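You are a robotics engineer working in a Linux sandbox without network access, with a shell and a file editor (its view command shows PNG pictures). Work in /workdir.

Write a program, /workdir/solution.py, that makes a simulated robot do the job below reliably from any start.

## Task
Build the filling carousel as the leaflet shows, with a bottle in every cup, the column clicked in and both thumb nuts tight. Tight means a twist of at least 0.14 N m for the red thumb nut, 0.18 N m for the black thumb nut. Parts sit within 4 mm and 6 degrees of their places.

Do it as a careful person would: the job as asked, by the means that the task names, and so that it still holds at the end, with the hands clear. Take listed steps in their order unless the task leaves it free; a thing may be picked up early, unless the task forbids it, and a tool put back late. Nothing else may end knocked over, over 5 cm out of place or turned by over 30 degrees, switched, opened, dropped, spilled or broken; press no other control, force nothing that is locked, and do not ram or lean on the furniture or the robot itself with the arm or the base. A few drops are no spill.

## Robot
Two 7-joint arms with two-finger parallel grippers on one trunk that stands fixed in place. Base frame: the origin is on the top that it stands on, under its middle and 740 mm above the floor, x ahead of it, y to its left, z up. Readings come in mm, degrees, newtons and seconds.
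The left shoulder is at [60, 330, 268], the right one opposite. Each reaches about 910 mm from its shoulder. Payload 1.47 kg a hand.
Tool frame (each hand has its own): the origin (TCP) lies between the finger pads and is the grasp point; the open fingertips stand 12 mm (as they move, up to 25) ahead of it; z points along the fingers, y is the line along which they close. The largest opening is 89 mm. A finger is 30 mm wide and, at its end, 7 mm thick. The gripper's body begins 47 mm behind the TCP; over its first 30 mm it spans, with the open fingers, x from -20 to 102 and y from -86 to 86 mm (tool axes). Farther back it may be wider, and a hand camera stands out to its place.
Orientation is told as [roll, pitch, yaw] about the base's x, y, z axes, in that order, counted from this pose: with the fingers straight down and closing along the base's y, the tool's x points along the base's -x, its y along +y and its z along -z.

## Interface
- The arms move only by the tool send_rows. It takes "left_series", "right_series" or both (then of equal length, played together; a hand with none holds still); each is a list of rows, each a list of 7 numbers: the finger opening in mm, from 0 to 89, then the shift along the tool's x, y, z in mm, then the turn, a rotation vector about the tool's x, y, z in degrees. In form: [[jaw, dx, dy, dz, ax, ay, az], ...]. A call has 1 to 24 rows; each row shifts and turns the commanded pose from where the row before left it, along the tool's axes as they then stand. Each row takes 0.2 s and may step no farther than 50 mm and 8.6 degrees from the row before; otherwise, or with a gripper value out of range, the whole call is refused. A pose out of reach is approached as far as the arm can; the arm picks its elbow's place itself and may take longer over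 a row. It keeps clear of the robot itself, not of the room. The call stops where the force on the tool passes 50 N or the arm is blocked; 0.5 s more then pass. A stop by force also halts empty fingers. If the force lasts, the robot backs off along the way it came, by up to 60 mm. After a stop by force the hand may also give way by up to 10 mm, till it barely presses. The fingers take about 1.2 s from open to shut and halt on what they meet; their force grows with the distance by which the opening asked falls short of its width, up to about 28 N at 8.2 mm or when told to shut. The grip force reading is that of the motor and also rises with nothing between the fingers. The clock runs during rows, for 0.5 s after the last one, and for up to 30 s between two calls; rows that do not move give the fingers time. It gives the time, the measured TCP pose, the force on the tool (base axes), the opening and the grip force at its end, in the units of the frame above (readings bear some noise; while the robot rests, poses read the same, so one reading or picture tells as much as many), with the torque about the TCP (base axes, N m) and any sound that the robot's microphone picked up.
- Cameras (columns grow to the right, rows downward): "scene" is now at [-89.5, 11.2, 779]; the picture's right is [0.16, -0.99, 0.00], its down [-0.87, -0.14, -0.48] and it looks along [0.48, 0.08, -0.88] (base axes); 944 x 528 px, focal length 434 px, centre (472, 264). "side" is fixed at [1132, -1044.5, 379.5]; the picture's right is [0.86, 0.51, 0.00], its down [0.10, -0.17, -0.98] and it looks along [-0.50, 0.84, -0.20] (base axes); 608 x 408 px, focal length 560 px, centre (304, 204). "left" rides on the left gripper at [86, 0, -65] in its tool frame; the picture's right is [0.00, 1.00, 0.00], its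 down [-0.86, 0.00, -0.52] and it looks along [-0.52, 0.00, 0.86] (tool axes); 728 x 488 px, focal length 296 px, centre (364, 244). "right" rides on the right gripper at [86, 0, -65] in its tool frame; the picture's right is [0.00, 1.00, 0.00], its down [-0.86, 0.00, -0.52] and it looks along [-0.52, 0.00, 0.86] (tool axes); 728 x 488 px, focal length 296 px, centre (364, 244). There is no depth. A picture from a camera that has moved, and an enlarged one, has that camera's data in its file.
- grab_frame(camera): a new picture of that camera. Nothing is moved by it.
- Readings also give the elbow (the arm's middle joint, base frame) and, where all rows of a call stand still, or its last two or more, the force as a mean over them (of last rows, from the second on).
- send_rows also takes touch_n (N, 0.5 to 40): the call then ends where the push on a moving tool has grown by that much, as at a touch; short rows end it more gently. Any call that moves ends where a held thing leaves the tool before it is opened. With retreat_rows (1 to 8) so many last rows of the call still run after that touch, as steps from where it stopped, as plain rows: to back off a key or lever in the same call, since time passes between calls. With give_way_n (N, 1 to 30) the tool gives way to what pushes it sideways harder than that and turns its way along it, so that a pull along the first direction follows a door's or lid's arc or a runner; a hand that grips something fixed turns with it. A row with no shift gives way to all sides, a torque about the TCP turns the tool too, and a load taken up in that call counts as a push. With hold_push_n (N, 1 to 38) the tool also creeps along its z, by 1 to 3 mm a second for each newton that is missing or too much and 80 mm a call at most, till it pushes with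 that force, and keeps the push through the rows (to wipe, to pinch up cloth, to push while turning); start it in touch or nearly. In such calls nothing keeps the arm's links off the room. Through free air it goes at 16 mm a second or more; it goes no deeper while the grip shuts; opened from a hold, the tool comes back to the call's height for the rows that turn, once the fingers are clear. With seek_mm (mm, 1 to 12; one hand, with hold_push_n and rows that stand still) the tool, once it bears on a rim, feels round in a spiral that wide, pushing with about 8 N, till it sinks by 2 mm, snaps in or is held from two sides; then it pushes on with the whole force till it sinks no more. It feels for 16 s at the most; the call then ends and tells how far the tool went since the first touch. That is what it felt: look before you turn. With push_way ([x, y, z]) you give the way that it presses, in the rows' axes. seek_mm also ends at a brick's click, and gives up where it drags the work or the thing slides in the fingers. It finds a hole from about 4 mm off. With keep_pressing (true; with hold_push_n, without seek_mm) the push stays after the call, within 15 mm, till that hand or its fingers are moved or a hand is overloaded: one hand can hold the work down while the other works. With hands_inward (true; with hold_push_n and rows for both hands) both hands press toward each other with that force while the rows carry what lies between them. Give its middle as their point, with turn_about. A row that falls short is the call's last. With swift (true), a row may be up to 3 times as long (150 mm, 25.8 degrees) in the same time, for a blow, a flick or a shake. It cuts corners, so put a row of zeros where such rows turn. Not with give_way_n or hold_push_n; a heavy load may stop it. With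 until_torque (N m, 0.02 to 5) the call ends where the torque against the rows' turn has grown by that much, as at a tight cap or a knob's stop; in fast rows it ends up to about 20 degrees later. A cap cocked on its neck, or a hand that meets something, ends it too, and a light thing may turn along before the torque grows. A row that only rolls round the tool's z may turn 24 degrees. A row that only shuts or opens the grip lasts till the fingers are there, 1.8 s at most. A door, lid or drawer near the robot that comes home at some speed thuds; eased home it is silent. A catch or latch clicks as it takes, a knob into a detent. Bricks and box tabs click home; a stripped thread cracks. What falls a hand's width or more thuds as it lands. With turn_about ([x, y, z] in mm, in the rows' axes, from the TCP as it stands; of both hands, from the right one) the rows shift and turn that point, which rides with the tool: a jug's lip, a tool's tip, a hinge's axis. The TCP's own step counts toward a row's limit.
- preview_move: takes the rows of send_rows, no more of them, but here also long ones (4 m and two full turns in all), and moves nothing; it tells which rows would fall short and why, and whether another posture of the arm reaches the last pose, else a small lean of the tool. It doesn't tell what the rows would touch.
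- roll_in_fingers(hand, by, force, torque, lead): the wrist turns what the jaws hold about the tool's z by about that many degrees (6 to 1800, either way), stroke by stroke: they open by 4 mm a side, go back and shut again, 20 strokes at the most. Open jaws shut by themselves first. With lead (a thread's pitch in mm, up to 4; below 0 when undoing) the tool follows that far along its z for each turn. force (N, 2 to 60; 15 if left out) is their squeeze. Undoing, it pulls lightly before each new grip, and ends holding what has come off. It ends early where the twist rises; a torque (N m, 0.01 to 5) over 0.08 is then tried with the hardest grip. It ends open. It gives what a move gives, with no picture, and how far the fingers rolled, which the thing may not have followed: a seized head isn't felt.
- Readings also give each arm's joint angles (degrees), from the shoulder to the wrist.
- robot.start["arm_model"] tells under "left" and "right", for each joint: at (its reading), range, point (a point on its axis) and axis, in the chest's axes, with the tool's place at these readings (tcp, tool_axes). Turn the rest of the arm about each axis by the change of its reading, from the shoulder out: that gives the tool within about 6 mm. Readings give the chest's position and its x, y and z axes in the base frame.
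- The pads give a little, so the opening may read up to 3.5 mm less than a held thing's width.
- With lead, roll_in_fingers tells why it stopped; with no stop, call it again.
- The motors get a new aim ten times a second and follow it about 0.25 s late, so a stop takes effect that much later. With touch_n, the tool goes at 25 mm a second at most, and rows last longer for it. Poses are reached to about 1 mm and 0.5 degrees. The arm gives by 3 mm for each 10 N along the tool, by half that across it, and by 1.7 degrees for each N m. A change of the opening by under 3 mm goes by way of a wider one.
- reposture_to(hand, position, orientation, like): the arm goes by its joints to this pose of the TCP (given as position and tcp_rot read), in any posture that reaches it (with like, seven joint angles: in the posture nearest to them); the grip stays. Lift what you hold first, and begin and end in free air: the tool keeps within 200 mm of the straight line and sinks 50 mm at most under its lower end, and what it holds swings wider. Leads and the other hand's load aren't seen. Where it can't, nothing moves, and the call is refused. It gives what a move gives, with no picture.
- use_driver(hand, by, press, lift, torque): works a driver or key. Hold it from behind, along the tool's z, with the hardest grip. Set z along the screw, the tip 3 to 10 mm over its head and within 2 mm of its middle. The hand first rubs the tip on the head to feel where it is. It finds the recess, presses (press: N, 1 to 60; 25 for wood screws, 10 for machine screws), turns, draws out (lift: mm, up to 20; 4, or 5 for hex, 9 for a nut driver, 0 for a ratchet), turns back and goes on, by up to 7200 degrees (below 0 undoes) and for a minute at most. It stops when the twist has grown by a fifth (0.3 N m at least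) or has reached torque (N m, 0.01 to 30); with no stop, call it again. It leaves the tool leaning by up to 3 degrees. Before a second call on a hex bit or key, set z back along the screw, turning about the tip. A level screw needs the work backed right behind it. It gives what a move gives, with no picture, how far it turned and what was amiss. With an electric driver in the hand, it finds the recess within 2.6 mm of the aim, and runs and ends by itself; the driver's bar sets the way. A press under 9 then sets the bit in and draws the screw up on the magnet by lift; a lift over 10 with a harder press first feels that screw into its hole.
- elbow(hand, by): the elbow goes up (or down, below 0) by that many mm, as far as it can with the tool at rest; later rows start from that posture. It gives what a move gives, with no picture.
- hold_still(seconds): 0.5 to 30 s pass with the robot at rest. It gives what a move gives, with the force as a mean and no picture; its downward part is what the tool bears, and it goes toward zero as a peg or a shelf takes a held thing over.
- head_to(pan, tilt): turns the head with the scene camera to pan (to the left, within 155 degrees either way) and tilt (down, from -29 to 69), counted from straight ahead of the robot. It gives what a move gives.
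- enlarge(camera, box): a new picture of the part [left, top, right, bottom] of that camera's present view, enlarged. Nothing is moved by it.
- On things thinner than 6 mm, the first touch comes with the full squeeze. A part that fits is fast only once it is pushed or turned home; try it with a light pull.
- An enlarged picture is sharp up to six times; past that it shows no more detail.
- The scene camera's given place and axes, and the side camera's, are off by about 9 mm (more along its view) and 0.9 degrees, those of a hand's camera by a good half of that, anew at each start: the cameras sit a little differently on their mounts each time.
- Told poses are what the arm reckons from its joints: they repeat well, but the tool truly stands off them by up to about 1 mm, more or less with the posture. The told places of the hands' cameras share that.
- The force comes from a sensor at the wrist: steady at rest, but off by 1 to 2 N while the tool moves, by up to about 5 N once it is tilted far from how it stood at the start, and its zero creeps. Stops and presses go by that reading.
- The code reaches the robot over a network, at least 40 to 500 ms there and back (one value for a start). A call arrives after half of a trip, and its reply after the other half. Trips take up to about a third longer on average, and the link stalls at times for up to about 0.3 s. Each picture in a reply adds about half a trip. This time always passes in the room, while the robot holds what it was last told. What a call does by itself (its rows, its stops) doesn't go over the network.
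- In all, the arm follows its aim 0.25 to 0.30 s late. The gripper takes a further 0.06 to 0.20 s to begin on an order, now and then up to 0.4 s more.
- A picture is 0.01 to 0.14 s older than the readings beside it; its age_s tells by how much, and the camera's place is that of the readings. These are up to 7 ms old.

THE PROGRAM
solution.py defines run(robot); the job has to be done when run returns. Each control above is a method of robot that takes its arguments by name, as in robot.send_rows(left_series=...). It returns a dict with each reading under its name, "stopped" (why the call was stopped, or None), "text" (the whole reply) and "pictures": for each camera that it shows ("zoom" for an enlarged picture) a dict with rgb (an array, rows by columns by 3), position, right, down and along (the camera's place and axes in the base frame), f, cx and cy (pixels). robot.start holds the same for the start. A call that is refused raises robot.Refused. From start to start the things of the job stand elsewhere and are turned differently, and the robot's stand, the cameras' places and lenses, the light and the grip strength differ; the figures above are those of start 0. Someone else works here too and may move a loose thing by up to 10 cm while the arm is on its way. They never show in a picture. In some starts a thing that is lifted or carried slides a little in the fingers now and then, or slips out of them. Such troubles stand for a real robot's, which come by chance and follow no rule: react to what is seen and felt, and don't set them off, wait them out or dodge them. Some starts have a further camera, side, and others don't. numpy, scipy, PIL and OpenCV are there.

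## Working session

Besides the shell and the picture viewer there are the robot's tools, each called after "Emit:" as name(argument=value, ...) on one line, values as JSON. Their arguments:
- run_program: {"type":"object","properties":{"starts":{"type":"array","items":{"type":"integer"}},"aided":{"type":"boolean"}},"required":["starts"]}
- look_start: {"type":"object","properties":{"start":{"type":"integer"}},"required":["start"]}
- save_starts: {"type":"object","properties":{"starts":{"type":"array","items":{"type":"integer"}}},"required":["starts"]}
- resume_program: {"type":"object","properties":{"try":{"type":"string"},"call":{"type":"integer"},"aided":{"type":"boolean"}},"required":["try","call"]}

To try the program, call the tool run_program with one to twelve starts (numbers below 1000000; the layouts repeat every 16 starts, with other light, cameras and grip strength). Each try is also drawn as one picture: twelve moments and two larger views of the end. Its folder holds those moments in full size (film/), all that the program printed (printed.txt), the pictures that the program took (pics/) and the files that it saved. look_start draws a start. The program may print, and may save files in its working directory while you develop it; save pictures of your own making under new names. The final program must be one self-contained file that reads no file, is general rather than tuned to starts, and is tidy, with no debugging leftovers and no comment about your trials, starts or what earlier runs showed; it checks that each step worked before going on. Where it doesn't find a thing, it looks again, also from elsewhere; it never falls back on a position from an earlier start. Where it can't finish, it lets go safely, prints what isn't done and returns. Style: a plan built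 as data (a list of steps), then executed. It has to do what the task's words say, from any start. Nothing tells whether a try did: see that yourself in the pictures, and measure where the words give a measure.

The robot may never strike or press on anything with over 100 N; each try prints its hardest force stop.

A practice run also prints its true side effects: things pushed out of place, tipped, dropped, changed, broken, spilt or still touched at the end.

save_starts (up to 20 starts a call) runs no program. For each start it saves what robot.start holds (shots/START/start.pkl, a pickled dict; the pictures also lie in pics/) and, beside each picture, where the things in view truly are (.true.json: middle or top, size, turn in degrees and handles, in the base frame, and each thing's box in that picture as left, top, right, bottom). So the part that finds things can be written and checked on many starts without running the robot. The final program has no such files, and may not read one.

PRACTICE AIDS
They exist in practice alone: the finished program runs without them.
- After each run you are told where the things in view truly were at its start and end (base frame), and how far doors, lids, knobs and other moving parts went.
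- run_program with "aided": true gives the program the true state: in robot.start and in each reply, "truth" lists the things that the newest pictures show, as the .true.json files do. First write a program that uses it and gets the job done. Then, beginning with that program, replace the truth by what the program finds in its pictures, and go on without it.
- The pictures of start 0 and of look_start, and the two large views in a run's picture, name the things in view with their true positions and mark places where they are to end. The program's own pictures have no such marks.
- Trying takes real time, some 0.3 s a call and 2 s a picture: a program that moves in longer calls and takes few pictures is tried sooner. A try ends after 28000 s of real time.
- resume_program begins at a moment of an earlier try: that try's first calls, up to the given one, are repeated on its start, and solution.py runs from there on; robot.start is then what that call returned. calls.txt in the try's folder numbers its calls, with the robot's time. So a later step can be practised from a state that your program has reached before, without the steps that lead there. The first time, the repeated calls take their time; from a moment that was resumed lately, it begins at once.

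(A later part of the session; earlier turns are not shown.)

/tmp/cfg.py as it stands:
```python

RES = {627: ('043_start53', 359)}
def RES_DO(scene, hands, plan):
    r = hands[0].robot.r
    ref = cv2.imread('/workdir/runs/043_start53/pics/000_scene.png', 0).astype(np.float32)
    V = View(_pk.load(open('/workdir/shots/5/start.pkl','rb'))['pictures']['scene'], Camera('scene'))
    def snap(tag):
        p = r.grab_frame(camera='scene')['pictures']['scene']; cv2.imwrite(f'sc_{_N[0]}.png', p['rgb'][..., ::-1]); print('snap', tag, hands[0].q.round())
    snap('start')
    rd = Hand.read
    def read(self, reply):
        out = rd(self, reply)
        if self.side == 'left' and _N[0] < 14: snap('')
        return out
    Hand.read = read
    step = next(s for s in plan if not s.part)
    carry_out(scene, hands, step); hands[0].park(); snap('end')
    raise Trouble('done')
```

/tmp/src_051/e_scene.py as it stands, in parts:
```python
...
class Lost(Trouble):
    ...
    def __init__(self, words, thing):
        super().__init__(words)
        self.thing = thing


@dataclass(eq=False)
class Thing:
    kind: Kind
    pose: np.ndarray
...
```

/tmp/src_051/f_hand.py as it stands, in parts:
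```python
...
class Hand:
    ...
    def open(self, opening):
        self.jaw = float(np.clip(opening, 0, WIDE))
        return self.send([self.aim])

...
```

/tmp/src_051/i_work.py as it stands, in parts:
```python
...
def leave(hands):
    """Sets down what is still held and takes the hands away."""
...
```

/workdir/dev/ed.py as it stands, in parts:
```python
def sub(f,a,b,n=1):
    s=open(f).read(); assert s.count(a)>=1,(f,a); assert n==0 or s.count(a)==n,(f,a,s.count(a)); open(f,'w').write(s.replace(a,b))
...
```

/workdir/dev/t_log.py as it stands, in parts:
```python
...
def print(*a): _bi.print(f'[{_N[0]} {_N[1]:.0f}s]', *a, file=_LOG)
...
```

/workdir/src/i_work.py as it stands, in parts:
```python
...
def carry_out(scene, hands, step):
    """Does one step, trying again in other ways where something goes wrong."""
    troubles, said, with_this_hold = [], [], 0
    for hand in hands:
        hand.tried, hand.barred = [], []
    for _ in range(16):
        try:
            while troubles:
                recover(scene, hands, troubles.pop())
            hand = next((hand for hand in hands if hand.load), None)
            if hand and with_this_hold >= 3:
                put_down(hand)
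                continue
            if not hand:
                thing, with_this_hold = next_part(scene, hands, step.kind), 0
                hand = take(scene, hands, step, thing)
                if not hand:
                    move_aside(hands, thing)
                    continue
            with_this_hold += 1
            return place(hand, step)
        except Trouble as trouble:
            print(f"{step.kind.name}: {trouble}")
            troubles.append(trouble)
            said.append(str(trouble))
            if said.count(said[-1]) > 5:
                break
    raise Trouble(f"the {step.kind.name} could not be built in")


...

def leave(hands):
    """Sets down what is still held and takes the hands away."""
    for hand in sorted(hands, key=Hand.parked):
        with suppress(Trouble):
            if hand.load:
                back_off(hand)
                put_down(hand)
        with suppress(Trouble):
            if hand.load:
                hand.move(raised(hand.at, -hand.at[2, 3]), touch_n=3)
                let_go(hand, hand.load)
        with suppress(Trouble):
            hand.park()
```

```bash
cd /workdir && cat src/g_find.py
```

```text
# ---------------------------------------------------------------- finding things

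TABLE = np.array([(70, -620), (660, 620)])
# hue and its leeway in degrees, least and most saturation, most brightness as a share of the table's
COLOURS = {"red": (0, 12, 0.4, 1, 9), "orange": (22, 12, 0.4, 1, 9), "yellow": (48, 16, 0.3, 1, 9),
           "green": (130, 35, 0.25, 1, 9), "teal": (180, 20, 0.25, 1, 9), "blue": (220, 15, 0.35, 1, 9),
           "purple": (270, 25, 0.25, 1, 9), "cream": (45, 25, 0.08, 0.55, 9), "black": (0, 180, 0, 0.45, 0.58),
           "metal": (0, 180, 0, 0.3, 9), "glass": (0, 180, 0, 0.3, 9)}
COLOURLESS = ("metal", "glass")
CLEAR, SURE, LIKELY = 0.68, 0.55, 0.4


def calibrate(views):
    """Finds the base in views from several sides and, by it, how their camera sits; gives its pose, or None."""
    camera, shape = views[0].camera, BASE.shape
    spots = grid((280, -250), (620, 250), 5)
    camera.white = np.median(np.vstack([lookup(view.smooth, view.project(spots[view.shows(spots)])) for view in views]), axis=0)
    for view in views:
        for _, T in search([view], shape, [turn(Z, yaw) for yaw in range(0, 180, 4)], spots, 1):
            T = fit(views, shape, T, (20, 20, 0, 0, 0, 5), reaches=(16, 10, 6, 3), mount=True)
            T = max((T, T @ turn(Z, 180)), key=lambda T: agreement(views, shape, T)[0])
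            T = fit(views, shape, T, (20, 20, 0, 0, 0, 5), reaches=(4, 2, 1, 1), mount=True)
            if agreement(views, shape, T)[0] > SURE:
                return T
            camera.mount = np.zeros(6)
            for each in views:
                each.update()
    return None


def find_fixture(views, kind, low, high, hidden=None):
    """The pose of a large thing that stands on the table, about square to the robot, within these bounds."""
    found = search(views, kind.shape, [turn(Z, yaw) for yaw in np.arange(-12, 12.1, 1.5)], grid(low, high, 4), 3)
    poses = [fit(views, kind.shape, T, (15, 15, 0, 0, 0, 3), hidden, reaches=(8, 4, 2)) for _, T in found]
    return max(poses, key=lambda T: agreement(views, kind.shape, T, hidden)[0], default=None)


def tinted(view, kind, points, shine=1.0):
    """Which of the points the view shows in the kind's colour, where that may shine so much brighter."""
    hue, leeway, least, most, brightest = COLOURS[kind.colour]
    hues, saturations, values = view.tints(view.project(points))
    return (np.abs(wrap(hues - hue)) <= leeway) & (saturations >= least) & (saturations <= most) & (values < brightest * shine)


def colour_share(views, kind, T, hidden=None):
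    """The share of the part's place in the views that has its colour."""
    points, right, count = apply(T, kind.shape.skin[::3]), 0, 0
    for view in views:
        seen = points[view.shows(points)]
        seen = seen[~hidden(seen, view.eye)] if hidden else seen
        if len(seen):
            right, count = right + tinted(view, kind, seen, 1.5).sum(), count + len(seen)
    return right / max(count, 1)


def likeness(views, kind, T, hidden=None):
    """How much the views look like the part at this pose, and in how many whole views that place shows."""
    score, seen = agreement(views, kind.shape, T, hidden)
    return score * min(1.0, colour_share(views, kind, T, hidden) / (0.3 if kind is PIN else 0.5)), seen


def promising(views, kind, spots):
    """Which spots have the kind's colour, or for colourless kinds edges, close by in the views that show them."""
    reach = min(0.45 * kind.shape.radius, 25) if kind.colour not in COLOURLESS else 9
    round_about = np.vstack([np.zeros(3), *[apply(turn(Z, a), reach * X) for a in range(0, 360, 60)]])
    votes, shown = np.zeros(len(spots)), np.zeros(len(spots))
    for view in views:
        seen = np.flatnonzero(view.shows(spots, margin=10))
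        if len(seen):
            points = (spots[seen, None] + round_about).reshape(-1, 3)
            if kind.colour in COLOURLESS:
                hits = lookup(view.busy, view.project(points)) > 0.22
            else:
                hits = tinted(view, kind, points)
            votes[seen] += hits.reshape(len(seen), -1).sum(1) >= 2
            shown[seen] += 1
    return votes > (0.7 if kind.colour in COLOURLESS else 0.45) * shown


def settle(scene, views, kind, start, hidden=None, spread=(6, 6, 6, 8, 8, 8), reaches=(5, 3, 1.5, 0.8)):
    """The part's pose fitted to the views; a part that may well rest flat on a floor is taken to do so."""
    shape, spread = kind.shape, np.array(spread, float)
    T = fit(views, shape, start, spread, hidden, reaches)
    up = kind.ups[(kind.ups @ T[2, :3]).argmax()]
    if angle(T[2, :3], up) > np.clip(400 / shape.radius, 2, 14):
        return T
    flat = T @ shift(*shape.middle) @ least_turn(up, T[2, :3]) @ shift(*-shape.middle)
    sinks = apply(flat, shape.skin)[:, 2].min() - np.array([scene.floor(apply(T, shape.middle)[None])[0, 2], *kind.props])
    free = agreement(views, shape, T, hidden)[0]
    for starts, upward in (([raised(flat, -sink) for sink in sinks if abs(sink) < 6], 0.05), ([flat], 1)):
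        poses = [fit(views, shape, U, spread * (1, 1, upward, 0, 0, 1), hidden, reaches[-3:]) for U in starts]
        scores = [agreement(views, shape, U, hidden)[0] for U in poses]
        if max(scores, default=-1) > free - 0.07:
            return poses[np.argmax([score - 0.01 * abs(apply(U - start, shape.middle)[2]) for score, U in zip(scores, poses)])]
    return T


def overlaps(scene, kind, T):
    """Whether a part at this pose would share room with a known thing, or hang in the air."""
    room = scene.point_room(apply(T, kind.shape.skin))
    others = [other for other in scene.things if other.kind in PARTS]
    twin = any(np.linalg.norm(other.middle - apply(T, kind.shape.middle)) < 14 for other in others)
    pierced = any((kind.shape.distance(apply(inverse(T) @ other.pose, other.kind.shape.skin)) < -2.5).sum() > 12 for other in others)
    return twin or pierced or (room < -2).mean() > 0.1 or room.min() > 5


def colour_spots(scene, views, kind, spots):
    """The middle of the free place, at any height over the spots, that the most views show in the kind's colour."""
    points = np.vstack([spots[::2] + z * Z for z in range(3, 200, 5)])
    votes = np.sum([view.shows(points) & tinted(view, kind, points) for view in views], axis=0)
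    points, votes = points[votes > 2], votes[votes > 2]
    free = scene.point_room(points) > 2 if len(points) else np.zeros(0, bool)
    if not free.any():
        return []
    points = points[free][np.argsort(-votes[free])[:int(kind.shape.radius ** 2 / 12)]]
    near = cdist(points, points) < kind.shape.radius
    return [points[near[near.sum(1).argmax()]].mean(0)]


def unexplained(scene, view, points):
    """Round each point, how dense the clear edges are that belong to no known thing."""
    scale = min(float(view.scale(points.mean(0))), 3)
    free = (view.depths.repeat(4, 0).repeat(4, 1)[:view.size[1], :view.size[0]] == view.depths.max()).astype(np.uint8)
    for thing in scene.things:
        _, pixels, normals, _ = seen_edges(view, thing.kind.shape, thing.pose)
        along = normals[:, ::-1] * (1, -1) * thing.kind.shape.step * scale
        cv2.polylines(free, np.stack([pixels - along, pixels + along], 1).round().astype(np.int32), False, 0, int(3 + 3 * scale))
    density = cv2.GaussianBlur((np.abs(view.field) > 0.85) * free.astype(np.float32), (0, 0), 12 * scale)
    return lookup(density, view.project(points)) * np.sqrt(scale)


def outline_spots(scene, views, kind, spots):
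    """The free places over the spots where unexplained edges look most like a colourless part."""
    points = np.vstack([spots[k % 2::2] + z * Z for k, z in enumerate(range(8, 100, 4))])
    points = points[np.abs(scene.point_room(points) - 22) < 17]
    shown = np.array([view.shows(points) for view in views])
    logs = np.log([unexplained(scene, view, points) + 0.02 for view in views])
    odd = np.exp((logs * shown).sum(0) / (shown.sum(0) + 1e-6)) * (shown.sum(0) > 2)
    some = np.argsort(-odd)[:3000]
    scores = tally(views, kind.shape, kind.attitudes[::len(kind.attitudes) // 300], points[some]).max(0) * np.sqrt(odd[some])
    return list(points[some][peaks(scores, points[some], 5)])


def any_attitude(scene, views, kind, middle):
    """The best poses, as (score, pose), of a part near this middle that may lean on anything or lie on anything."""
    shape, stances, hidden = kind.shape, kind.attitudes, scene.hider()
    steps = np.arange(-3, 4) * min(shape.radius, 55) / 12
    spots = middle + np.array(list(itertools.product(steps, repeat=3)))
    near = best_views(views, spots[::7])
    scores = tally(near, shape, stances, spots, scale=45 / shape.radius)
    top, found = scores.max(1), []
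    facing = stances[:, :3, :3] if kind.symmetry else stances[:, :3, [2, 2, 2]]
    while len(found) < 10 and top.max() > 0:
        best = top.argmax()
        top[np.einsum("nij,ij->n", facing, facing[best]) > 2.85] = 0
        T = fit(near, shape, shift(*spots[scores[best].argmax()]) @ stances[best], (6, 6, 6, 12, 12, 12), hidden, (8, 5, 3))
        T = settle(scene, near, kind, T, hidden)
        found.append((likeness(near, kind, T, hidden)[0], T))
    return found


def at_rest(scene, views, kind, spots, count):
    """The poses, as (score, pose), in which the views show parts of this kind lying flat at the spots."""
    hidden, found = scene.hider(), []
    for rest in kind.rests():
        lying = abs(rest[2, 2]) < 0.99
        period = 360 if lying else 360 / kind.symmetry if kind.symmetry else 1
        stances = [turn(Z, yaw) @ rest for yaw in np.arange(0, period, np.clip(260 / kind.shape.radius, 4, 15))]
        for floor in [*[spots + prop * Z for prop in kind.props], scene.floor(spots)]:
            sure = [T for score, T in found if score > SURE]
            if sum(all(gap(T, U) > 20 for U in sure[:k]) for k, T in enumerate(sure)) >= count:
                return found
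            middles = floor + apply(rest, kind.shape.middle)
            floor = floor[promising(views, kind, middles) & (scene.point_room(middles) > 1)]
            for rough, T in search(views, kind.shape, stances, floor, count + 3) if len(floor) else ():
                if rough > 0.1 and not any(np.linalg.norm(apply(T - U, kind.shape.middle)) < 25 and score > SURE for score, U in found):
                    near = best_views(views, apply(T, kind.shape.skin[::5]))
                    T = settle(scene, near, kind, T, hidden)
                    if not overlaps(scene, kind, T):
                        found.append((likeness(near, kind, T, hidden)[0], T))
    return found


def fallen(scene, views, kind, spots):
    """The poses, as (score, pose), in which the views show a part at the spots, however it may have fallen."""
    found = sorted(at_rest(scene, views, kind, spots, 1), key=lambda pair: -pair[0])
    if not found or found[0][0] < CLEAR:
        middles = [apply(T, kind.shape.middle) for score, T in found[:1] if score > 0.7 * LIKELY]
        middles += (outline_spots if kind.colour in COLOURLESS else colour_spots)(scene, views, kind, spots)
        for k, middle in enumerate(middles):
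            if all(np.linalg.norm(middle - other) > 7 for other in middles[:k]):
                found += [(score - 0.04, T) for score, T in any_attitude(scene, views, kind, middle)]
    return found


def enter(scene, kind, found, count):
    """Adds up to count parts to the scene, at the best of the poses that were found."""
    for score, T in sorted(found, key=lambda pair: -pair[0]):
        if count and score > LIKELY and not overlaps(scene, kind, T):
            scene.things.append(Thing(kind, T))
            count -= 1


# ---------------------------------------------------------------- looking round

# standpoints of the left hand as (x, y, z, yaw); the right hand's are their mirror images
SIDE_VIEWS = [(440, 330, 300, 0), (400, 280, 300, 90), (520, 380, 300, 180), (330, 400, 300, 180), (330, 450, 300, 270)]
BASE_VIEWS = [(440, 0, 190, 270), (440, 0, 240, 180), (440, 0, 190, 90), (440, 0, 240, 0)]
OTHER_VIEWS = [(520, 430, 260, 0), (540, 180, 260, 45), (380, 180, 300, 135), (400, 480, 280, 200), (320, 360, 260, 160),
               (560, 300, 260, 225), (420, 330, 260, 280), (460, 60, 280, 200)]
FEET = Shape(*[rod([(62, 0), (62, 6), (47, 6), (47, 100)], frame=shift(60, y)) for y in (-330, 330)], step=4)
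UNSEEN = Kind("things not yet seen", Shape(block((600, 1200, 100), shift(400)), step=40))


def tour(hand, standpoints, far=False):
    """Views from those of the standpoints that the hand can reach; with far, also enlarged ones of the distance."""
    height, width = hand.robot.start["pictures"][hand.side]["rgb"].shape[:2]
    views = []
    hand.clear_view()
    for x, y, z, yaw in standpoints:
        with suppress(Trouble):
            hand.travel(upright(x, y * hand.sign, z, yaw * hand.sign))
            views.append(hand.look())
            if far:
                views.append(hand.look([int(0.206 * width), 0, int(0.794 * width), int(0.588 * height)]))
    return views


def views_round(hand, point, radius, distance, yaws=(0, 90, 180, 270)):
    """Views of a ball from those sides that the hand can reach."""
    views = []
    hand.clear_view()
    for yaw in yaws:
        T = upright(0, 0, 0, yaw * hand.sign)
        with suppress(Trouble):
            hand.travel(shift(*(point - apply(T @ CAMERA, distance * Z))) @ T)
            views.append(hand.look(hand.box_round(point, radius)))
    return views


def sightings(picture):
    """The poses, as (score, pose), in which a picture from the head shows the leaflet's stand. How that camera sits is
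    told by where it shows the arms' feet."""
    for height in (-16, -8, 0, 8, 16):
        view = View(picture, Camera("scene"))
        stances = [shift(z=height) @ turn(Z, yaw) for yaw in np.arange(-3, 3.1, 0.5)]
        for _, feet in search([view], FEET, stances, grid((-54, -45), (54, 45), 3), 1):
            feet = fit([view], FEET, feet, (8, 8, 8, 0.6, 0.6, 1), reaches=(6, 4, 2, 2))
            score = agreement([view], FEET, feet)[0]
            view.camera.mount = difference(view.told, inverse(feet) @ view.told)
            view.update()
            T = find_fixture([view], LEAFLET, (220, -150), (310, 150))
            if T is not None:
                yield (score + agreement([view], LEAFLET.shape, T)[0]) / 2, T


def find_leaflet(robot):
    """The pose of the leaflet's stand; the head looks again from other angles while that is in doubt."""
    found = list(sightings(robot.start["pictures"]["scene"]))
    for pan in (0, 15, -15):
        if not any(score > LIKELY for score, _ in found):
            robot.head_to(pan=pan, tilt=62)
            found += sightings(robot.grab_frame(camera="scene")["pictures"]["scene"])
    score, T = max(found, key=lambda pair: pair[0], default=(0, None))
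    if score < 0.5 * LIKELY:
        raise Trouble("the leaflet's stand was not found")
    return T


def meet_base(hand):
    """Finds the base with this hand, and gives the views that it took."""
    views = []
    for aside in (0, 70, -70):
        views += tour(hand, [(x, y + aside, z, yaw) for x, y, z, yaw in BASE_VIEWS])
        hand.base = calibrate(views) if views else None
        if hand.base is not None:
            return views
    raise Trouble("the base was not found")


def survey(scene, hands):
    """Looks over the table with both hands and enters all that stands there in the scene."""
    leaflet, unseen = Thing(LEAFLET, find_leaflet(hands[0].robot)), Thing(UNSEEN, np.eye(4))
    scene.things += [leaflet, unseen]
    for hand in hands:
        hand.camera.screen = placed(leaflet.pose, SHEET_BALLS)
        hand.go(raised(hand.at, max(300 - hand.at[2, 3], 5)))
    sides, views = [], []
    for hand in hands:
        hand.other.park()
        sides.append(tour(hand, SIDE_VIEWS, far=True))
        views += sides[-1] + meet_base(hand)
    for view in views:
        view.update()
    scene.things.remove(unseen)
    scene.things.append(Thing(BASE, hands[1].base, built=True))
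    for kind, hand, side in zip(TRAYS, hands, sides):
        near, far = sorted((130 * hand.sign, 450 * hand.sign))
        scene.things.append(Thing(kind, find_fixture(side[::2], kind, (370, near), (500, far), scene.hider())))
    rack = apply(scene.one(TRAYS[1]).pose, grid((-140, -20), (-110, 20), 3))
    for kind, spots in [(COLUMN, rack), *((kind, grid(*TABLE, 3)) for kind in PARTS)]:
        enter(scene, kind, at_rest(scene, views, kind, spots, scene.missing(kind)), scene.missing(kind))


def take_stock(scene, views, spots):
    """Brings the loose parts of the scene up to date with new views, and searches the spots for those that are missing."""
    for thing in scene.loose():
        near = best_views(views, apply(thing.pose, thing.kind.shape.skin[::5]), 4)
        hidden = scene.hider(thing)
        if agreement(near, thing.kind.shape, thing.pose, hidden)[1] > 1.2:
            T = settle(scene, near, thing.kind, thing.pose, hidden, spread=(4, 4, 3, 4, 4, 5))
            if likeness(near, thing.kind, T, hidden)[0] > 0.9 * LIKELY:
                thing.pose = T
            else:
                scene.things.remove(thing)
    for kind in PARTS:
        for _ in range(scene.missing(kind)):
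            enter(scene, kind, fallen(scene, views, kind, spots), 1)


def look_round(scene, hands, point):
    """Looks from four sides at the part of the table round a point."""
    hand = hands[int(point[1] < 0)]
    hand.other.park()
    x, y = np.clip(point[:2], (330, -480), (560, 480))
    views = tour(hand, [(x, y * hand.sign, 270, yaw) for yaw in (0, 90, 180, 270)], far=True)
    if point[0] < 260:
        views += views_round(hand, point, 130, 360, (150, 180, 210, 240))
    if views:
        take_stock(scene, views, grid(np.maximum(point[:2] - 150, TABLE[0]), np.minimum(point[:2] + 150, TABLE[1]), 3))


def look_everywhere(scene, hands):
    """Looks over the whole table again, from other standpoints than the first time."""
    views = []
    for hand in hands:
        hand.other.park()
        views += tour(hand, OTHER_VIEWS, far=True)
    take_stock(scene, views, grid(*TABLE, 3))


def find_base_again(scene, hand):
    """Looks for the base round where it stood, and moves all that is built on it along."""
    base = scene.one(BASE)
    hand.other.park()
    views = views_round(hand, base.middle, 250, 420)
    stances = [shift(*-base.pose[:3, 3]) @ base.pose @ turn(Z, yaw) for yaw in range(-45, 46, 3)]
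    found = search(views, BASE.shape, stances, grid(base.pose[:2, 3] - 120, base.pose[:2, 3] + 120, 4), 4) if views else []
    poses = [fit(views, BASE.shape, T, (15, 15, 0, 0, 0, 4), reaches=(8, 4, 2, 1)) for _, T in found]
    T = max(poses, key=lambda T: agreement(views, BASE.shape, T)[0], default=None)
    if T is None or agreement(views, BASE.shape, T)[0] < 0.8 * LIKELY:
        raise Lost("the base was not found again", base)
    hand.other.base = T @ inverse(hand.base) @ hand.other.base
    hand.base = T
    scene.move_base(T)
```

```bash
cd /workdir && cat dev/t_drop.py; cat src/d_vision.py
```

```text
# ======== dev: let every part fall once on its way, to practise the recovery
_place = place; _dropped = set(); _rng = np.random.default_rng(DROP_SEED)
def place(hand, step):
    key = round(hand.robot.start['left_position'][0])
    if (DROP_IN is None or key in DROP_IN) and id(step) not in _dropped and (DROP_KINDS is None or step.kind.name in DROP_KINDS):
        _dropped.add(id(step)); thing = hand.load
        goal = (hand.scene.one(step.onto).pose @ step.seat)[:3, 3]; share = _rng.uniform(0.15, 0.8)
        d = (goal - thing.middle) * share; d[2] = max(goal[2] + step.rise + 35, 110) - (hand.at @ hand.hold)[2, 3]
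        hand.travel(shift(*d) @ hand.at @ turn(Z, _rng.uniform(-20, 20)))
        thing.pose = hand.at @ hand.hold; hand.load = None
        print('DROP', thing.kind.name, thing.middle.round())
        hand.open(hand.width + 8); hand.send([hand.aim] * 4)
        raise Lost('dropped on purpose', thing)
    return _place(hand, step)
_co = carry_out
def carry_out(scene, hands, step):
    try: _co(scene, hands, step)
    except Trouble as t:
        if step.kind not in (BOTTLE, RING, PIN, RED_NUT, TUBE, BLACK_NUT, LID): raise
        print('SKIPPED', t); step.part = scene.one(BASE)


# ---------------------------------------------------------------- pictures

RIM = np.array([turn(Z, degrees)[:2, 0] for degrees in range(0, 360, 30)])


class Camera:
    """What has been learnt about one camera: how it sits off its told place, its colour for grey, and a screen of balls
    that stands in its way."""

    def __init__(self, name):
        self.name = name
        self.mount = np.zeros(6)
        self.white = np.ones(3)
        self.screen = np.zeros((0, 4))


class View:
    """One picture with its camera's place; blockers are the robot's balls at that moment."""

    def __init__(self, picture, camera, blockers=None):
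        self.camera, self.rgb, self.f = camera, picture["rgb"], picture["f"]
        self.centre = np.array([picture["cx"], picture["cy"]]) - 0.5
        self.size = np.array(self.rgb.shape[1::-1])
        left, _, right = np.linalg.svd(np.array([picture["right"], picture["down"], picture["along"]]).T)
        self.told = pose(picture["position"], left @ right)
        self.blockers = np.zeros((0, 4)) if blockers is None else blockers
        self.update()

    @cached_property
    def halved(self):
        view = copy.copy(self)
        view.__dict__ = {name: vars(self)[name] for name in ("camera", "told", "blockers")}
        view.rgb = cv2.resize(self.rgb[:self.size[1] // 2 * 2, :self.size[0] // 2 * 2], None, fx=0.5, fy=0.5, interpolation=cv2.INTER_AREA)
        view.f, view.centre, view.size = self.f / 2, (self.centre - 0.5) / 2, self.size // 2
        view.update()
        return view

    def at_most(self, scale, point):
        """This view, shrunk till it has no more than so many pixels to the millimetre at the point."""
        return self.halved.at_most(scale, point) if self.scale(point) > scale and self.size[1] > 100 else self

    def update(self):
        if "halved" in vars(self):
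            self.halved.update()
        self.frame = nudge(self.told, self.camera.mount)
        self.back, self.eye = inverse(self.frame), self.frame[:3, 3]
        self.depths = np.full(self.size[::-1] // 4 + 1, 1e4, np.float32)
        local = placed(self.back, np.vstack([self.blockers, self.camera.screen]))
        centres, radii = local[:, :3], local[:, 3]
        across = unit(np.cross(centres, (1, 0.3, 0.1)))
        round_about = RIM[:, :1] * across[:, None] + RIM[:, 1:] * np.cross(unit(centres), across)[:, None]
        reach = (radii + 1) / np.sqrt(np.maximum((centres ** 2).sum(1) - radii ** 2, 1))
        rays = unit(centres)[:, None] + 1.03 * reach[:, None, None] * round_about
        rims = rays[..., :2] / np.maximum(rays[..., 2:], 0.05) * self.f + self.centre
        shown = (centres[:, 2] > 8) & (rims.max(1) > 0).all(1) & (rims.min(1) < self.size).all(1)
        for k in sorted(np.flatnonzero(shown), key=lambda k: -centres[k, 2]):
            cv2.fillConvexPoly(self.depths, cv2.convexHull(rims[k].astype(np.int32)), float(centres[k, 2]), shift=2)

    def project(self, points):
        local = apply(self.back, points)
        return local[..., :2] / np.maximum(local[..., 2:], 1) * self.f + self.centre

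    def scale(self, point):
        """Pixels to the millimetre at this point."""
        return self.f / np.maximum(apply(self.back, point)[..., 2], 20)

    def shows(self, points, margin=4):
        """Which points lie in the picture and not behind the robot."""
        pixels, depth = self.project(points), apply(self.back, points)[..., 2]
        inside = (pixels > margin).all(-1) & (pixels < self.size - 1 - margin).all(-1) & (depth > 20)
        return inside & (depth < lookup(self.depths, pixels / 4))

    @cached_property
    def slopes(self):
        image = cv2.GaussianBlur(np.sqrt(self.rgb.astype(np.float32) + 4) * 16, (0, 0), 0.8)
        return [cv2.Scharr(image, cv2.CV_32F, *order) / 32 for order in ((1, 0), (0, 1))]

    @cached_property
    def grain(self):
        """The slope at which an edge counts half."""
        return max(2.5 * float(np.median(np.sqrt(sum(s[::4, ::4] ** 2 for s in self.slopes).sum(2)))), 2.0)

    @cached_property
    def field(self):
        """At each pixel, how clear its edge is (length) and twice the direction of its slope (angle)."""
        doubled = ((self.slopes[0] + 1j * self.slopes[1]) ** 2).sum(2)
        return (doubled / (np.abs(doubled) + self.grain ** 2)).astype(np.complex64)

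    @cached_property
    def busy(self):
        return cv2.GaussianBlur(np.abs(self.field), (0, 0), 3)

    def tints(self, pixels):
        """Hue, saturation and brightness at these pixels."""
        rgb = lookup(self.smooth, pixels).reshape(1, -1, 3) / self.camera.white
        return cv2.cvtColor(rgb.astype(np.float32), cv2.COLOR_RGB2HSV)[0].T

    @cached_property
    def smooth(self):
        return cv2.blur(self.rgb, (3, 3))

    def edges_across(self, pixels, normals, reach):
        """For each pixel, the offsets along its normal of the clearest edges within reach, and how clear they are."""
        stride = max(0.5, reach / 24)
        offsets = np.arange(-reach - stride, reach + 1.5 * stride, stride)
        probes = (pixels[:, None] + normals[:, None] * offsets[:, None]).astype(np.float32)
        along = np.c_[-normals[:, 1], normals[:, 0]][:, None].astype(np.float32)
        dx, dy = (sum(cv2.remap(s, probes + k * along, None, cv2.INTER_LINEAR) for k in (-1.5, 0, 1.5)) / 3 for s in self.slopes)
        nx, ny = normals.T[:, :, None, None].astype(np.float32)
        across, lengthwise = ((dx * nx + dy * ny) ** 2).sum(2), ((dx * ny - dy * nx) ** 2).sum(2)
        slope = np.sqrt(across)
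        peak = (slope[:, 1:-1] >= slope[:, 2:]) & (slope[:, 1:-1] > slope[:, :-2])
        clear = np.maximum(across - 2 * lengthwise, 0) / (across + self.grain ** 2) * (0.6 + 0.4 * slope / (slope + 5 * self.grain))
        clear = clear[:, 1:-1] * peak
        best = np.argsort(-clear, axis=1)[:, :5]
        before, top, after = (np.take_along_axis(slope, best + k, 1) for k in range(3))
        fine = np.clip((before - after) / np.minimum(before - 2 * top + after, -1e-6), -1, 1) * stride / 2
        return offsets[best + 1] + fine, np.take_along_axis(clear, best, 1)


def lookup(image, pixels):
    columns = np.clip(pixels[..., 0] + 0.5, 0, image.shape[1] - 1).astype(np.intp)
    rows = np.clip(pixels[..., 1] + 0.5, 0, image.shape[0] - 1).astype(np.intp)
    return image[rows, columns]


def seen_edges(view, shape, T, hidden=None):
    """The shape's edge points that the view shows (in the shape's frame), with their pixels and normals."""
    points, tangents = shape.edges(apply(inverse(T), view.eye))
    placed_points = apply(T, points)
    keep = view.shows(placed_points)
    if hidden and keep.any():
        keep[keep] = ~hidden(placed_points[keep], view.eye)
    pixels = view.project(placed_points[keep])
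    along = unit(view.project(apply(T, points[keep] + 0.1 * tangents[keep])) - pixels)
    return points[keep], pixels, np.c_[-along[:, 1], along[:, 0]], len(points)


def evenness(normals):
    """Weights that let edges of a rare direction count for more than those of a common one."""
    alike = np.abs(normals @ normals[::max(1, len(normals) // 60)].T) ** 8
    weights = 1 / np.sqrt(alike.mean(1) + 0.03)
    return weights / weights.sum()


def slide_rates(view, points, normals):
    """How far each point's pixel goes along its normal for each mm that the point moves, in the camera's axes."""
    local = apply(view.back, points)
    rates = np.c_[normals, -(normals * local[:, :2]).sum(1) / local[:, 2]]
    return rates * view.f / local[:, 2:], local


# ---------------------------------------------------------------- fitting a shape to pictures

def fit(views, shape, start, spread, hidden=None, reaches=(5.0, 2.0, 0.8), axes=None, mount=False):
    """The pose near start at which the shape's edges lie best on those in the views.

    spread: how far the pose may plausibly be off, as three shifts and three turns, along the axes of the
    frame axes (the base's, at the shape's middle, unless given). With mount, the camera's seat is fitted too.
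    """
    axes = pose(apply(start, shape.middle)) if axes is None else axes
    stiffness = np.r_[1 / np.maximum(spread, 1e-3) ** 2, [1 / 4 ** 2, 1 / 4 ** 2, 1 / 9 ** 2, 3, 3, 3] * mount]
    camera, inside = views[0].camera, inverse(axes) @ start
    state = np.r_[np.zeros(6), camera.mount if mount else []]
    for reach in reaches:
        moved = nudge(axes, state)
        T, blocks = moved @ inside, []
        for view in views:
            view = view.at_most(max(14 / reach, 1.5), apply(T, shape.middle))
            points, pixels, normals, _ = seen_edges(view, shape, T, hidden)
            if len(points) < 8:
                continue
            scale = float(view.scale(apply(T, shape.middle)))
            offsets, clear = view.edges_across(pixels, normals, max(2.0, reach * scale))
            rates, local = slide_rates(view, apply(T, points), normals)
            pull = rates @ (view.back @ moved)[:3, :3]
            columns = [pull, np.radians(np.cross(apply(inside, points), pull))]
            columns += [-rates, -np.radians(np.cross(local, rates))] * mount
            sharp = np.full(len(points), np.hypot(0.5, 0.2 * scale))
            blocks.append((np.hstack(columns), offsets, clear, sharp, np.full(len(points), reach * scale / 2)))
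        if not blocks:
            break
        rates, offsets, clear, sharp, wide = (np.concatenate(part) for part in zip(*blocks))
        step = np.zeros(len(state))
        for share in (1, 1, 0.8, 0.65, 0.5, 0.4, 0.4):
            window = np.maximum(wide * share, sharp)
            votes = clear * np.exp(-0.5 * ((offsets - (rates @ step)[:, None]) / window[:, None]) ** 2)
            total = votes.sum(1)
            weights = total / (total + 0.15) / (8 * window * sharp)
            wanted = (votes * offsets).sum(1) / (total + 1e-9)
            step = np.linalg.solve(rates.T @ (rates * weights[:, None]) + np.diag(stiffness),
                                   rates.T @ (weights * wanted) - stiffness * state)
        state = state + step
        if mount:
            camera.mount = state[6:]
            for view in views:
                view.update()
    return nudge(axes, state) @ inside


@lru_cache(maxsize=None)
def template(shape, azimuth, elevation):
    """A thinned set of the edges that are seen from far off in this direction, with their weights."""
    way = apply(turn(Z, azimuth) @ turn(Y, -elevation), X)
    points, tangents = shape.edges(shape.middle + max(400, 2 * shape.radius) * way)
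    every = max(1, len(points) // int(50 + shape.radius))
    points, tangents = points[::every], tangents[::every]
    return points, tangents, evenness(unit(np.cross(tangents, way)))


def sweep(view, shape, T, spots):
    """How well the shape's edges agree with the view when it is shifted from T by each of these nearby spots."""
    centre = spots.mean(0)
    way = unit(apply(inverse(T), view.eye - centre) - shape.middle)
    points, tangents, weights = template(shape, 15 * round(np.degrees(np.arctan2(way[1], way[0])) / 15),
                                         10 * round(np.degrees(np.arcsin(way[2])) / 10))
    ends = [view.project(apply(T, points + k * tangents) + centre) for k in (0, 1)]
    along = unit(ends[1] - ends[0]) @ (1, 1j)
    local = (apply(view.back @ T, points).astype(np.float32).T[:, None]
             + (spots @ view.back[:3, :3].T).astype(np.float32).T[:, :, None])
    near = np.float32(view.f) / np.maximum(local[2], 1)
    pixels = np.stack([local[0] * near + np.float32(view.centre[0]), local[1] * near + np.float32(view.centre[1])], -1)
    found = cv2.remap(view.field.view(np.float32).reshape(*view.field.shape, 2), pixels, None, cv2.INTER_LINEAR)
    return (found.view(np.complex64)[..., 0] @ (-np.conj(along) ** 2 * weights).astype(np.complex64)).real


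def choose_views(views, weights, most):
    """The weights (views by places) with all set to zero but the best few for each place, one from each standpoint."""
    weights = weights + 1e-6 * np.arange(len(views))[:, None] * (weights > 0)
    eyes = np.array([view.eye for view in views])
    weights = weights * (weights >= np.array([weights[same].max(0) for same in cdist(eyes, eyes) < 5]))
    return weights * (weights >= np.sort(weights, axis=0)[-min(most, len(views))])


def best_views(views, points, most=6):
    """The views that show these points best."""
    weights = np.array([[view.shows(points).mean() ** 2 * np.sqrt(view.scale(points.mean(0)))] for view in views])
    return [view for view, weight in zip(views, choose_views(views, weights, most)[:, 0]) if weight > 0.02]


def tally(views, shape, stances, spots, scale=1.3):
    """For each stance and each spot, how well the shape's edges agree with the views when it is shifted there."""
    tiles = np.unique(spots[:, :2] // 120, axis=0, return_inverse=True)[1].ravel()
    middles = spots + np.mean([apply(T, shape.middle) for T in stances], axis=0)
    ends = middles[:, None] + min(0.6 * shape.radius, 30) * np.array([0 * X, X, -X, Y, -Y, Z])
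    weights = np.array([view.shows(ends).mean(1) ** 3 * np.sqrt(np.minimum(view.scale(middles), 1.5)) for view in views])
    weights = choose_views(views, weights * (weights > 0.1), 4)
    scores = np.zeros((len(stances), len(spots)), np.float32)
    for view, weight in zip(views, weights):
        for tile in np.unique(tiles[weight > 0]):
            some = np.flatnonzero((tiles == tile) & (weight > 0))
            coarse = view.at_most(scale, middles[some].mean(0))
            for k, T in enumerate(stances):
                scores[k, some] += weight[some] * sweep(coarse, shape, T, spots[some])
    return scores / (weights.sum(0) + 0.3)


def search(views, shape, stances, spots, most):
    """The best poses of the shape in different places, as (score, pose), over all stances shifted by all spots."""
    scores = tally(views, shape, stances, spots)
    return [(float(scores[:, k].max()), shift(*spots[k]) @ stances[scores[:, k].argmax()]) for k in peaks(scores.max(0), spots, most)]


def peaks(scores, spots, most):
    """The indices of the best few spots that lie apart from each other."""
    found = []
    while len(found) < most and scores.max(initial=0) > 0:
        found.append(scores.argmax())
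        scores = scores * (np.linalg.norm(spots - spots[found[-1]], axis=1) >= 12)
    return found


def grid(low, high, step):
    xs, ys = np.meshgrid(*(np.arange(a, b + step / 2, step) for a, b in zip(low, high)))
    return np.c_[xs.ravel(), ys.ravel(), np.zeros(xs.size)]


def agreement(views, shape, T, hidden=None):
    """How well the shape's edges are borne out at T (about 0 by chance, 1 at best), and in how many whole views."""
    total = weight = seen = 0.0
    for view in views:
        view = view.at_most(3.0, apply(T, shape.middle))
        points, pixels, normals, whole = seen_edges(view, shape, T, hidden)
        if len(points) >= max(8, 0.15 * whole):
            scale = float(view.scale(apply(T, shape.middle)))
            slack = max(0.5, 0.3 * scale)
            doubled = (normals @ (1, 1j)) ** 2
            found = np.max([(lookup(view.field, pixels + k * slack * normals) * doubled.conj()).real for k in (-1, 0, 1)], axis=0)
            share = len(points) / whole * min(scale, 1.5)
            total, weight, seen = total + share * (found @ evenness(normals)), weight + share, seen + len(points) / whole
    return total / (weight + 0.1), seen
```

```bash
cd /workdir && python3 - <<'E'
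exec(open('/workdir/dev/ed.py').read())
sub(E,'''        self.thing = thing

''','''        self.thing = thing


MISHAPS = (Trouble, ValueError, cv2.error)  # the last two come from a picture in which nothing can be measured

''',1)
sub(I,'''        except Trouble as trouble:
            print(f"{step.kind.name}: {trouble}")
            troubles.append(trouble)''','''        except MISHAPS as trouble:
            print(f"{step.kind.name}: {trouble}")
            troubles.append(trouble)''',1)
s=open(I).read(); i=s.index('def leave(hands)'); s=s[:i]+s[i:].replace('suppress(Trouble)','suppress(*MISHAPS)'); open(I,'w').write(s)
sub(J,"    except Trouble as trouble:","    except MISHAPS as trouble:",1)
E
sed -n 8,26p src/e_scene.py
printf '\nDROP_SEED, DROP_IN, DROP_KINDS = 5, None, ("funnel arm","black thumb nut","funnel","strainer","lid")\n' > /tmp/cfg.py; dev/build.sh dev/t_log.py /tmp/cfg.py dev/t_drop.py
```

```text
class Trouble(Exception):
    """A step did not work out as planned."""


class Lost(Trouble):
    """A part is not where it was thought to be."""

    def __init__(self, words, thing):
        super().__init__(words)
        self.thing = thing


MISHAPS = (Trouble, ValueError, cv2.error)  # the last two come from a picture in which nothing can be measured


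@dataclass(eq=False)
class Thing:
    kind: Kind
built
```

Emit:
run_program(starts=[243,248,251,254])

```text
start 243: the program ran to its end; ended at 1627 s after 824 calls; force stops 0; side effects: none; picture: runs/052_start243/film.png
truly, at the start (base frame, mm): carousel base middle [415.0, 38.0, 30.0], turned 90.0 degrees; thrust ring middle [370.0, -327.0, 16.0], turned 90.0 degrees; turntable middle [510.0, -357.0, 27.0], turned -86.0 degrees; index pin middle [393.0, -401.0, 22.0], turned -11.0 degrees; ruled bottle middle [350.0, 542.0, 40.0], turned 43.0 degrees; ruled bottle middle [346.0, 374.0, 44.0], turned -20.0 degrees; ruled bottle middle [177.0, 335.0, 40.0], turned -92.0 degrees; ruled bottle middle [332.0, 251.0, 44.0], turned 133.0 degrees; ruled bottle middle [196.0, 277.0, 40.0], turned 175.0 degrees; ruled bottle middle [568.0, 117.0, 40.0], turned -122.0 degrees; spacer tube middle [585.0, -45.0, 35.0], turned -139.0 degrees; funnel arm middle [549.0, 448.0, 26.0], turned 149.0 degrees; collar funnel middle [455.0, 243.0, 35.0], turned 90.0 degrees; strainer middle [532.0, 317.0, 13.0], turned -13.0 degrees; dust lid middle [439.0, 504.0, 13.0], turned -75.0 degrees; square column middle [300.0, -247.0, 22.0], turned 70.0 degrees
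truly, at the end (base frame, mm): carousel base middle [415.0, 38.0, 30.0], turned 90.0 degrees; thrust ring middle [416.0, 6.0, 17.0], turned 92.0 degrees; turntable middle [415.0, 6.0, 34.0], turned -90.0 degrees; index pin middle [488.0, 6.0, 26.0], turned 40.0 degrees; ruled bottle middle [370.0, 32.0, 63.0], turned 24.0 degrees; ruled bottle middle [370.0, -21.0, 63.0], turned -9.0 degrees; ruled bottle middle [460.0, 32.0, 63.0], turned -83.0 degrees; ruled bottle middle [415.0, -47.0, 63.0], turned 162.0 degrees; ruled bottle middle [460.0, -20.0, 63.0], turned -179.0 degrees; ruled bottle middle [416.0, 57.0, 63.0], turned -123.0 degrees; spacer tube middle [416.0, 121.0, 85.0], turned 180.0 degrees; funnel arm middle [415.0, 90.0, 135.0], turned 90.0 degrees; collar funnel middle [416.0, 58.0, 135.0], turned 39.0 degrees; strainer middle [415.0, 57.0, 167.0], turned -10.0 degrees; dust lid middle [416.0, 57.0, 183.0], turned 58.0 degrees; square column middle [415.0, 121.0, 87.0], turned 0.0 degrees
calls 824 sim 1627 cpu 292 real 1836 MB 660

start 248: the program ran to its end; ended at 2016 s after 1159 calls; force stops 0; side effects: fill top nut on the floor; picture: runs/052_start248/film.png
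truly, at the start (base frame, mm): carousel base middle [393.0, 0.0, 30.0], turned 99.0 degrees; thrust ring middle [396.0, -380.0, 16.0], turned 97.0 degrees; turntable middle [512.0, -337.0, 27.0], turned -78.0 degrees; index pin middle [441.0, -187.0, 26.0], turned -171.0 degrees; ruled bottle middle [564.0, 106.0, 40.0], turned 123.0 degrees; ruled bottle middle [466.0, 244.0, 44.0], turned 106.0 degrees; ruled bottle middle [305.0, 209.0, 44.0], turned 154.0 degrees; ruled bottle middle [431.0, 505.0, 40.0], turned 43.0 degrees; ruled bottle middle [162.0, 247.0, 40.0], turned 82.0 degrees; ruled bottle middle [616.0, 255.0, 40.0], turned -83.0 degrees; spacer tube middle [557.0, 43.0, 35.0], turned -131.0 degrees; funnel arm middle [216.0, 344.0, 15.0], turned 45.0 degrees; collar funnel middle [376.0, 213.0, 33.0], turned -101.0 degrees; strainer middle [533.0, 355.0, 13.0], turned 100.0 degrees; dust lid middle [266.0, 453.0, 13.0], turned 155.0 degrees; square column middle [317.0, -308.0, 22.0], turned -41.0 degrees
truly, at the end (base frame, mm): carousel base middle [393.0, 0.0, 30.0], turned 99.0 degrees; thrust ring middle [398.0, -31.0, 17.0], turned 91.0 degrees; turntable middle [398.0, -32.0, 34.0], turned -82.0 degrees; index pin middle [470.0, -20.0, 26.0], turned 166.0 degrees; ruled bottle middle [351.0, -13.0, 63.0], turned 104.0 degrees; ruled bottle middle [358.0, -64.0, 63.0], turned 117.0 degrees; ruled bottle middle [447.0, -51.0, 63.0], turned 138.0 degrees; ruled bottle middle [406.0, -84.0, 63.0], turned 34.0 degrees; ruled bottle middle [439.0, 1.0, 63.0], turned 93.0 degrees; ruled bottle middle [391.0, 19.0, 63.0], turned -76.0 degrees; spacer tube middle [380.0, 82.0, 85.0], turned -171.0 degrees; funnel arm middle [385.0, 51.0,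 134.0], turned 99.0 degrees; collar funnel middle [390.0, 19.0, 133.0], turned -117.0 degrees; strainer middle [390.0, 18.0, 165.0], turned -99.0 degrees; dust lid middle [390.0, 18.0, 181.0], turned 83.0 degrees; square column middle [380.0, 82.0, 87.0], turned 9.0 degrees
calls 1159 sim 2016 cpu 842 real 2506 MB 846

start 251: the program ran to its end; ended at 1769 s after 771 calls; force stops 0; side effects: none; picture: runs/052_start251/film.png
truly, at the start (base frame, mm): carousel base middle [377.0, 53.0, 30.0], turned 88.0 degrees; thrust ring middle [386.0, -287.0, 16.0], turned 89.0 degrees; turntable middle [516.0, -238.0, 27.0], turned 89.0 degrees; index pin middle [552.0, 24.0, 22.0], turned -83.0 degrees; ruled bottle middle [600.0, 137.0, 40.0], turned 139.0 degrees; ruled bottle middle [487.0, 388.0, 44.0], turned 16.0 degrees; ruled bottle middle [246.0, 282.0, 40.0], turned 75.0 degrees; ruled bottle middle [529.0, 142.0, 40.0], turned 157.0 degrees; ruled bottle middle [365.0, 305.0, 44.0], turned -139.0 degrees; ruled bottle middle [327.0, 411.0, 44.0], turned -39.0 degrees; spacer tube middle [407.0, -232.0, 39.0], turned 112.0 degrees; funnel arm middle [554.0, 295.0, 27.0], turned 165.0 degrees; collar funnel middle [379.0, 536.0, 29.0], turned -54.0 degrees; strainer middle [455.0, 323.0, 13.0], turned 90.0 degrees; dust lid middle [555.0, 510.0, 13.0], turned 108.0 degrees; square column middle [317.0, -205.0, 22.0], turned -45.0 degrees
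truly, at the end (base frame, mm): carousel base middle [378.0, 53.0, 30.0], turned 88.0 degrees; turntable middle [377.0, 21.0, 34.0], turned 148.0 degrees; index pin middle [450.0, 19.0, 26.0], turned -165.0 degrees; ruled bottle middle [379.0, 73.0, 63.0], turned 135.0 degrees; ruled bottle middle [331.0, -3.0, 63.0], turned 9.0 degrees; ruled bottle middle [423.0, 46.0, 63.0], turned 55.0 degrees; ruled bottle middle [333.0, 48.0, 63.0], turned 176.0 degrees; ruled bottle middle [375.0, -32.0, 63.0], turned -166.0 degrees; ruled bottle middle [421.0, -7.0, 63.0], turned -20.0 degrees; spacer tube middle [380.0, 136.0, 85.0], turned 88.0 degrees; funnel arm middle [379.0, 105.0, 135.0], turned 88.0 degrees; collar funnel middle [378.0, 74.0, 135.0], turned -50.0 degrees; strainer middle [378.0, 74.0, 167.0], turned -124.0 degrees; dust lid middle [379.0, 74.0, 183.0], turned 73.0 degrees; square column middle [380.0, 136.0, 87.0], turned -92.0 degrees; red thumb nut middle [377.0, 21.0, 58.0], turned 162.0 degrees
calls 771 sim 1768 cpu 169 real 1750 MB 660

start 254: the program ran to its end; ended at 1517 s after 728 calls; force stops 0; side effects: none; picture: runs/052_start254/film.png
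truly, at the start (base frame, mm): carousel base middle [512.0, 10.0, 30.0], turned 85.0 degrees; thrust ring middle [370.0, -377.0, 16.0], turned 90.0 degrees; turntable middle [519.0, -402.0, 27.0], turned 84.0 degrees; index pin middle [447.0, -208.0, 26.0], turned 35.0 degrees; ruled bottle middle [318.0, 456.0, 40.0], turned -149.0 degrees; ruled bottle middle [409.0, 491.0, 40.0], turned 46.0 degrees; ruled bottle middle [476.0, 454.0, 40.0], turned -165.0 degrees; ruled bottle middle [331.0, -67.0, 40.0], turned 107.0 degrees; ruled bottle middle [423.0, 319.0, 44.0], turned -154.0 degrees; ruled bottle middle [230.0, 267.0, 40.0], turned -168.0 degrees; spacer tube middle [340.0, -122.0, 35.0], turned 119.0 degrees; funnel arm middle [566.0, 353.0, 25.0], turned -155.0 degrees; collar funnel middle [349.0, 74.0, 29.0], turned 121.0 degrees; strainer middle [448.0, 242.0, 13.0], turned -165.0 degrees; dust lid middle [351.0, 332.0, 17.0], turned 87.0 degrees; square column middle [300.0, -297.0, 22.0], turned 81.0 degrees
truly, at the end (base frame, mm): carousel base middle [512.0, 10.0, 30.0], turned 85.0 degrees; thrust ring middle [508.0, -22.0, 17.0], turned 85.0 degrees; turntable middle [509.0, -22.0, 34.0], turned 84.0 degrees; index pin middle [582.0, -29.0, 26.0], turned 116.0 degrees; ruled bottle middle [551.0, -53.0, 63.0], turned -166.0 degrees; ruled bottle middle [462.0, -43.0, 63.0], turned 74.0 degrees; ruled bottle middle [515.0, 29.0, 63.0], turned -175.0 degrees; ruled bottle middle [504.0, -73.0, 63.0], turned 127.0 degrees; ruled bottle middle [468.0, 9.0, 63.0], turned 177.0 degrees; ruled bottle middle [557.0, -1.0, 63.0], turned -179.0 degrees; spacer tube middle [520.0, 92.0, 85.0], turned 84.0 degrees; funnel arm middle [517.0, 61.0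, 135.0], turned 83.0 degrees; collar funnel middle [514.0, 30.0, 135.0], turned 123.0 degrees; strainer middle [514.0, 29.0, 167.0], turned -148.0 degrees; dust lid middle [514.0, 29.0, 183.0], turned 71.0 degrees; square column middle [520.0, 92.0, 87.0], turned -6.0 degrees
calls 728 sim 1516 cpu 184 real 1644 MB 666
```

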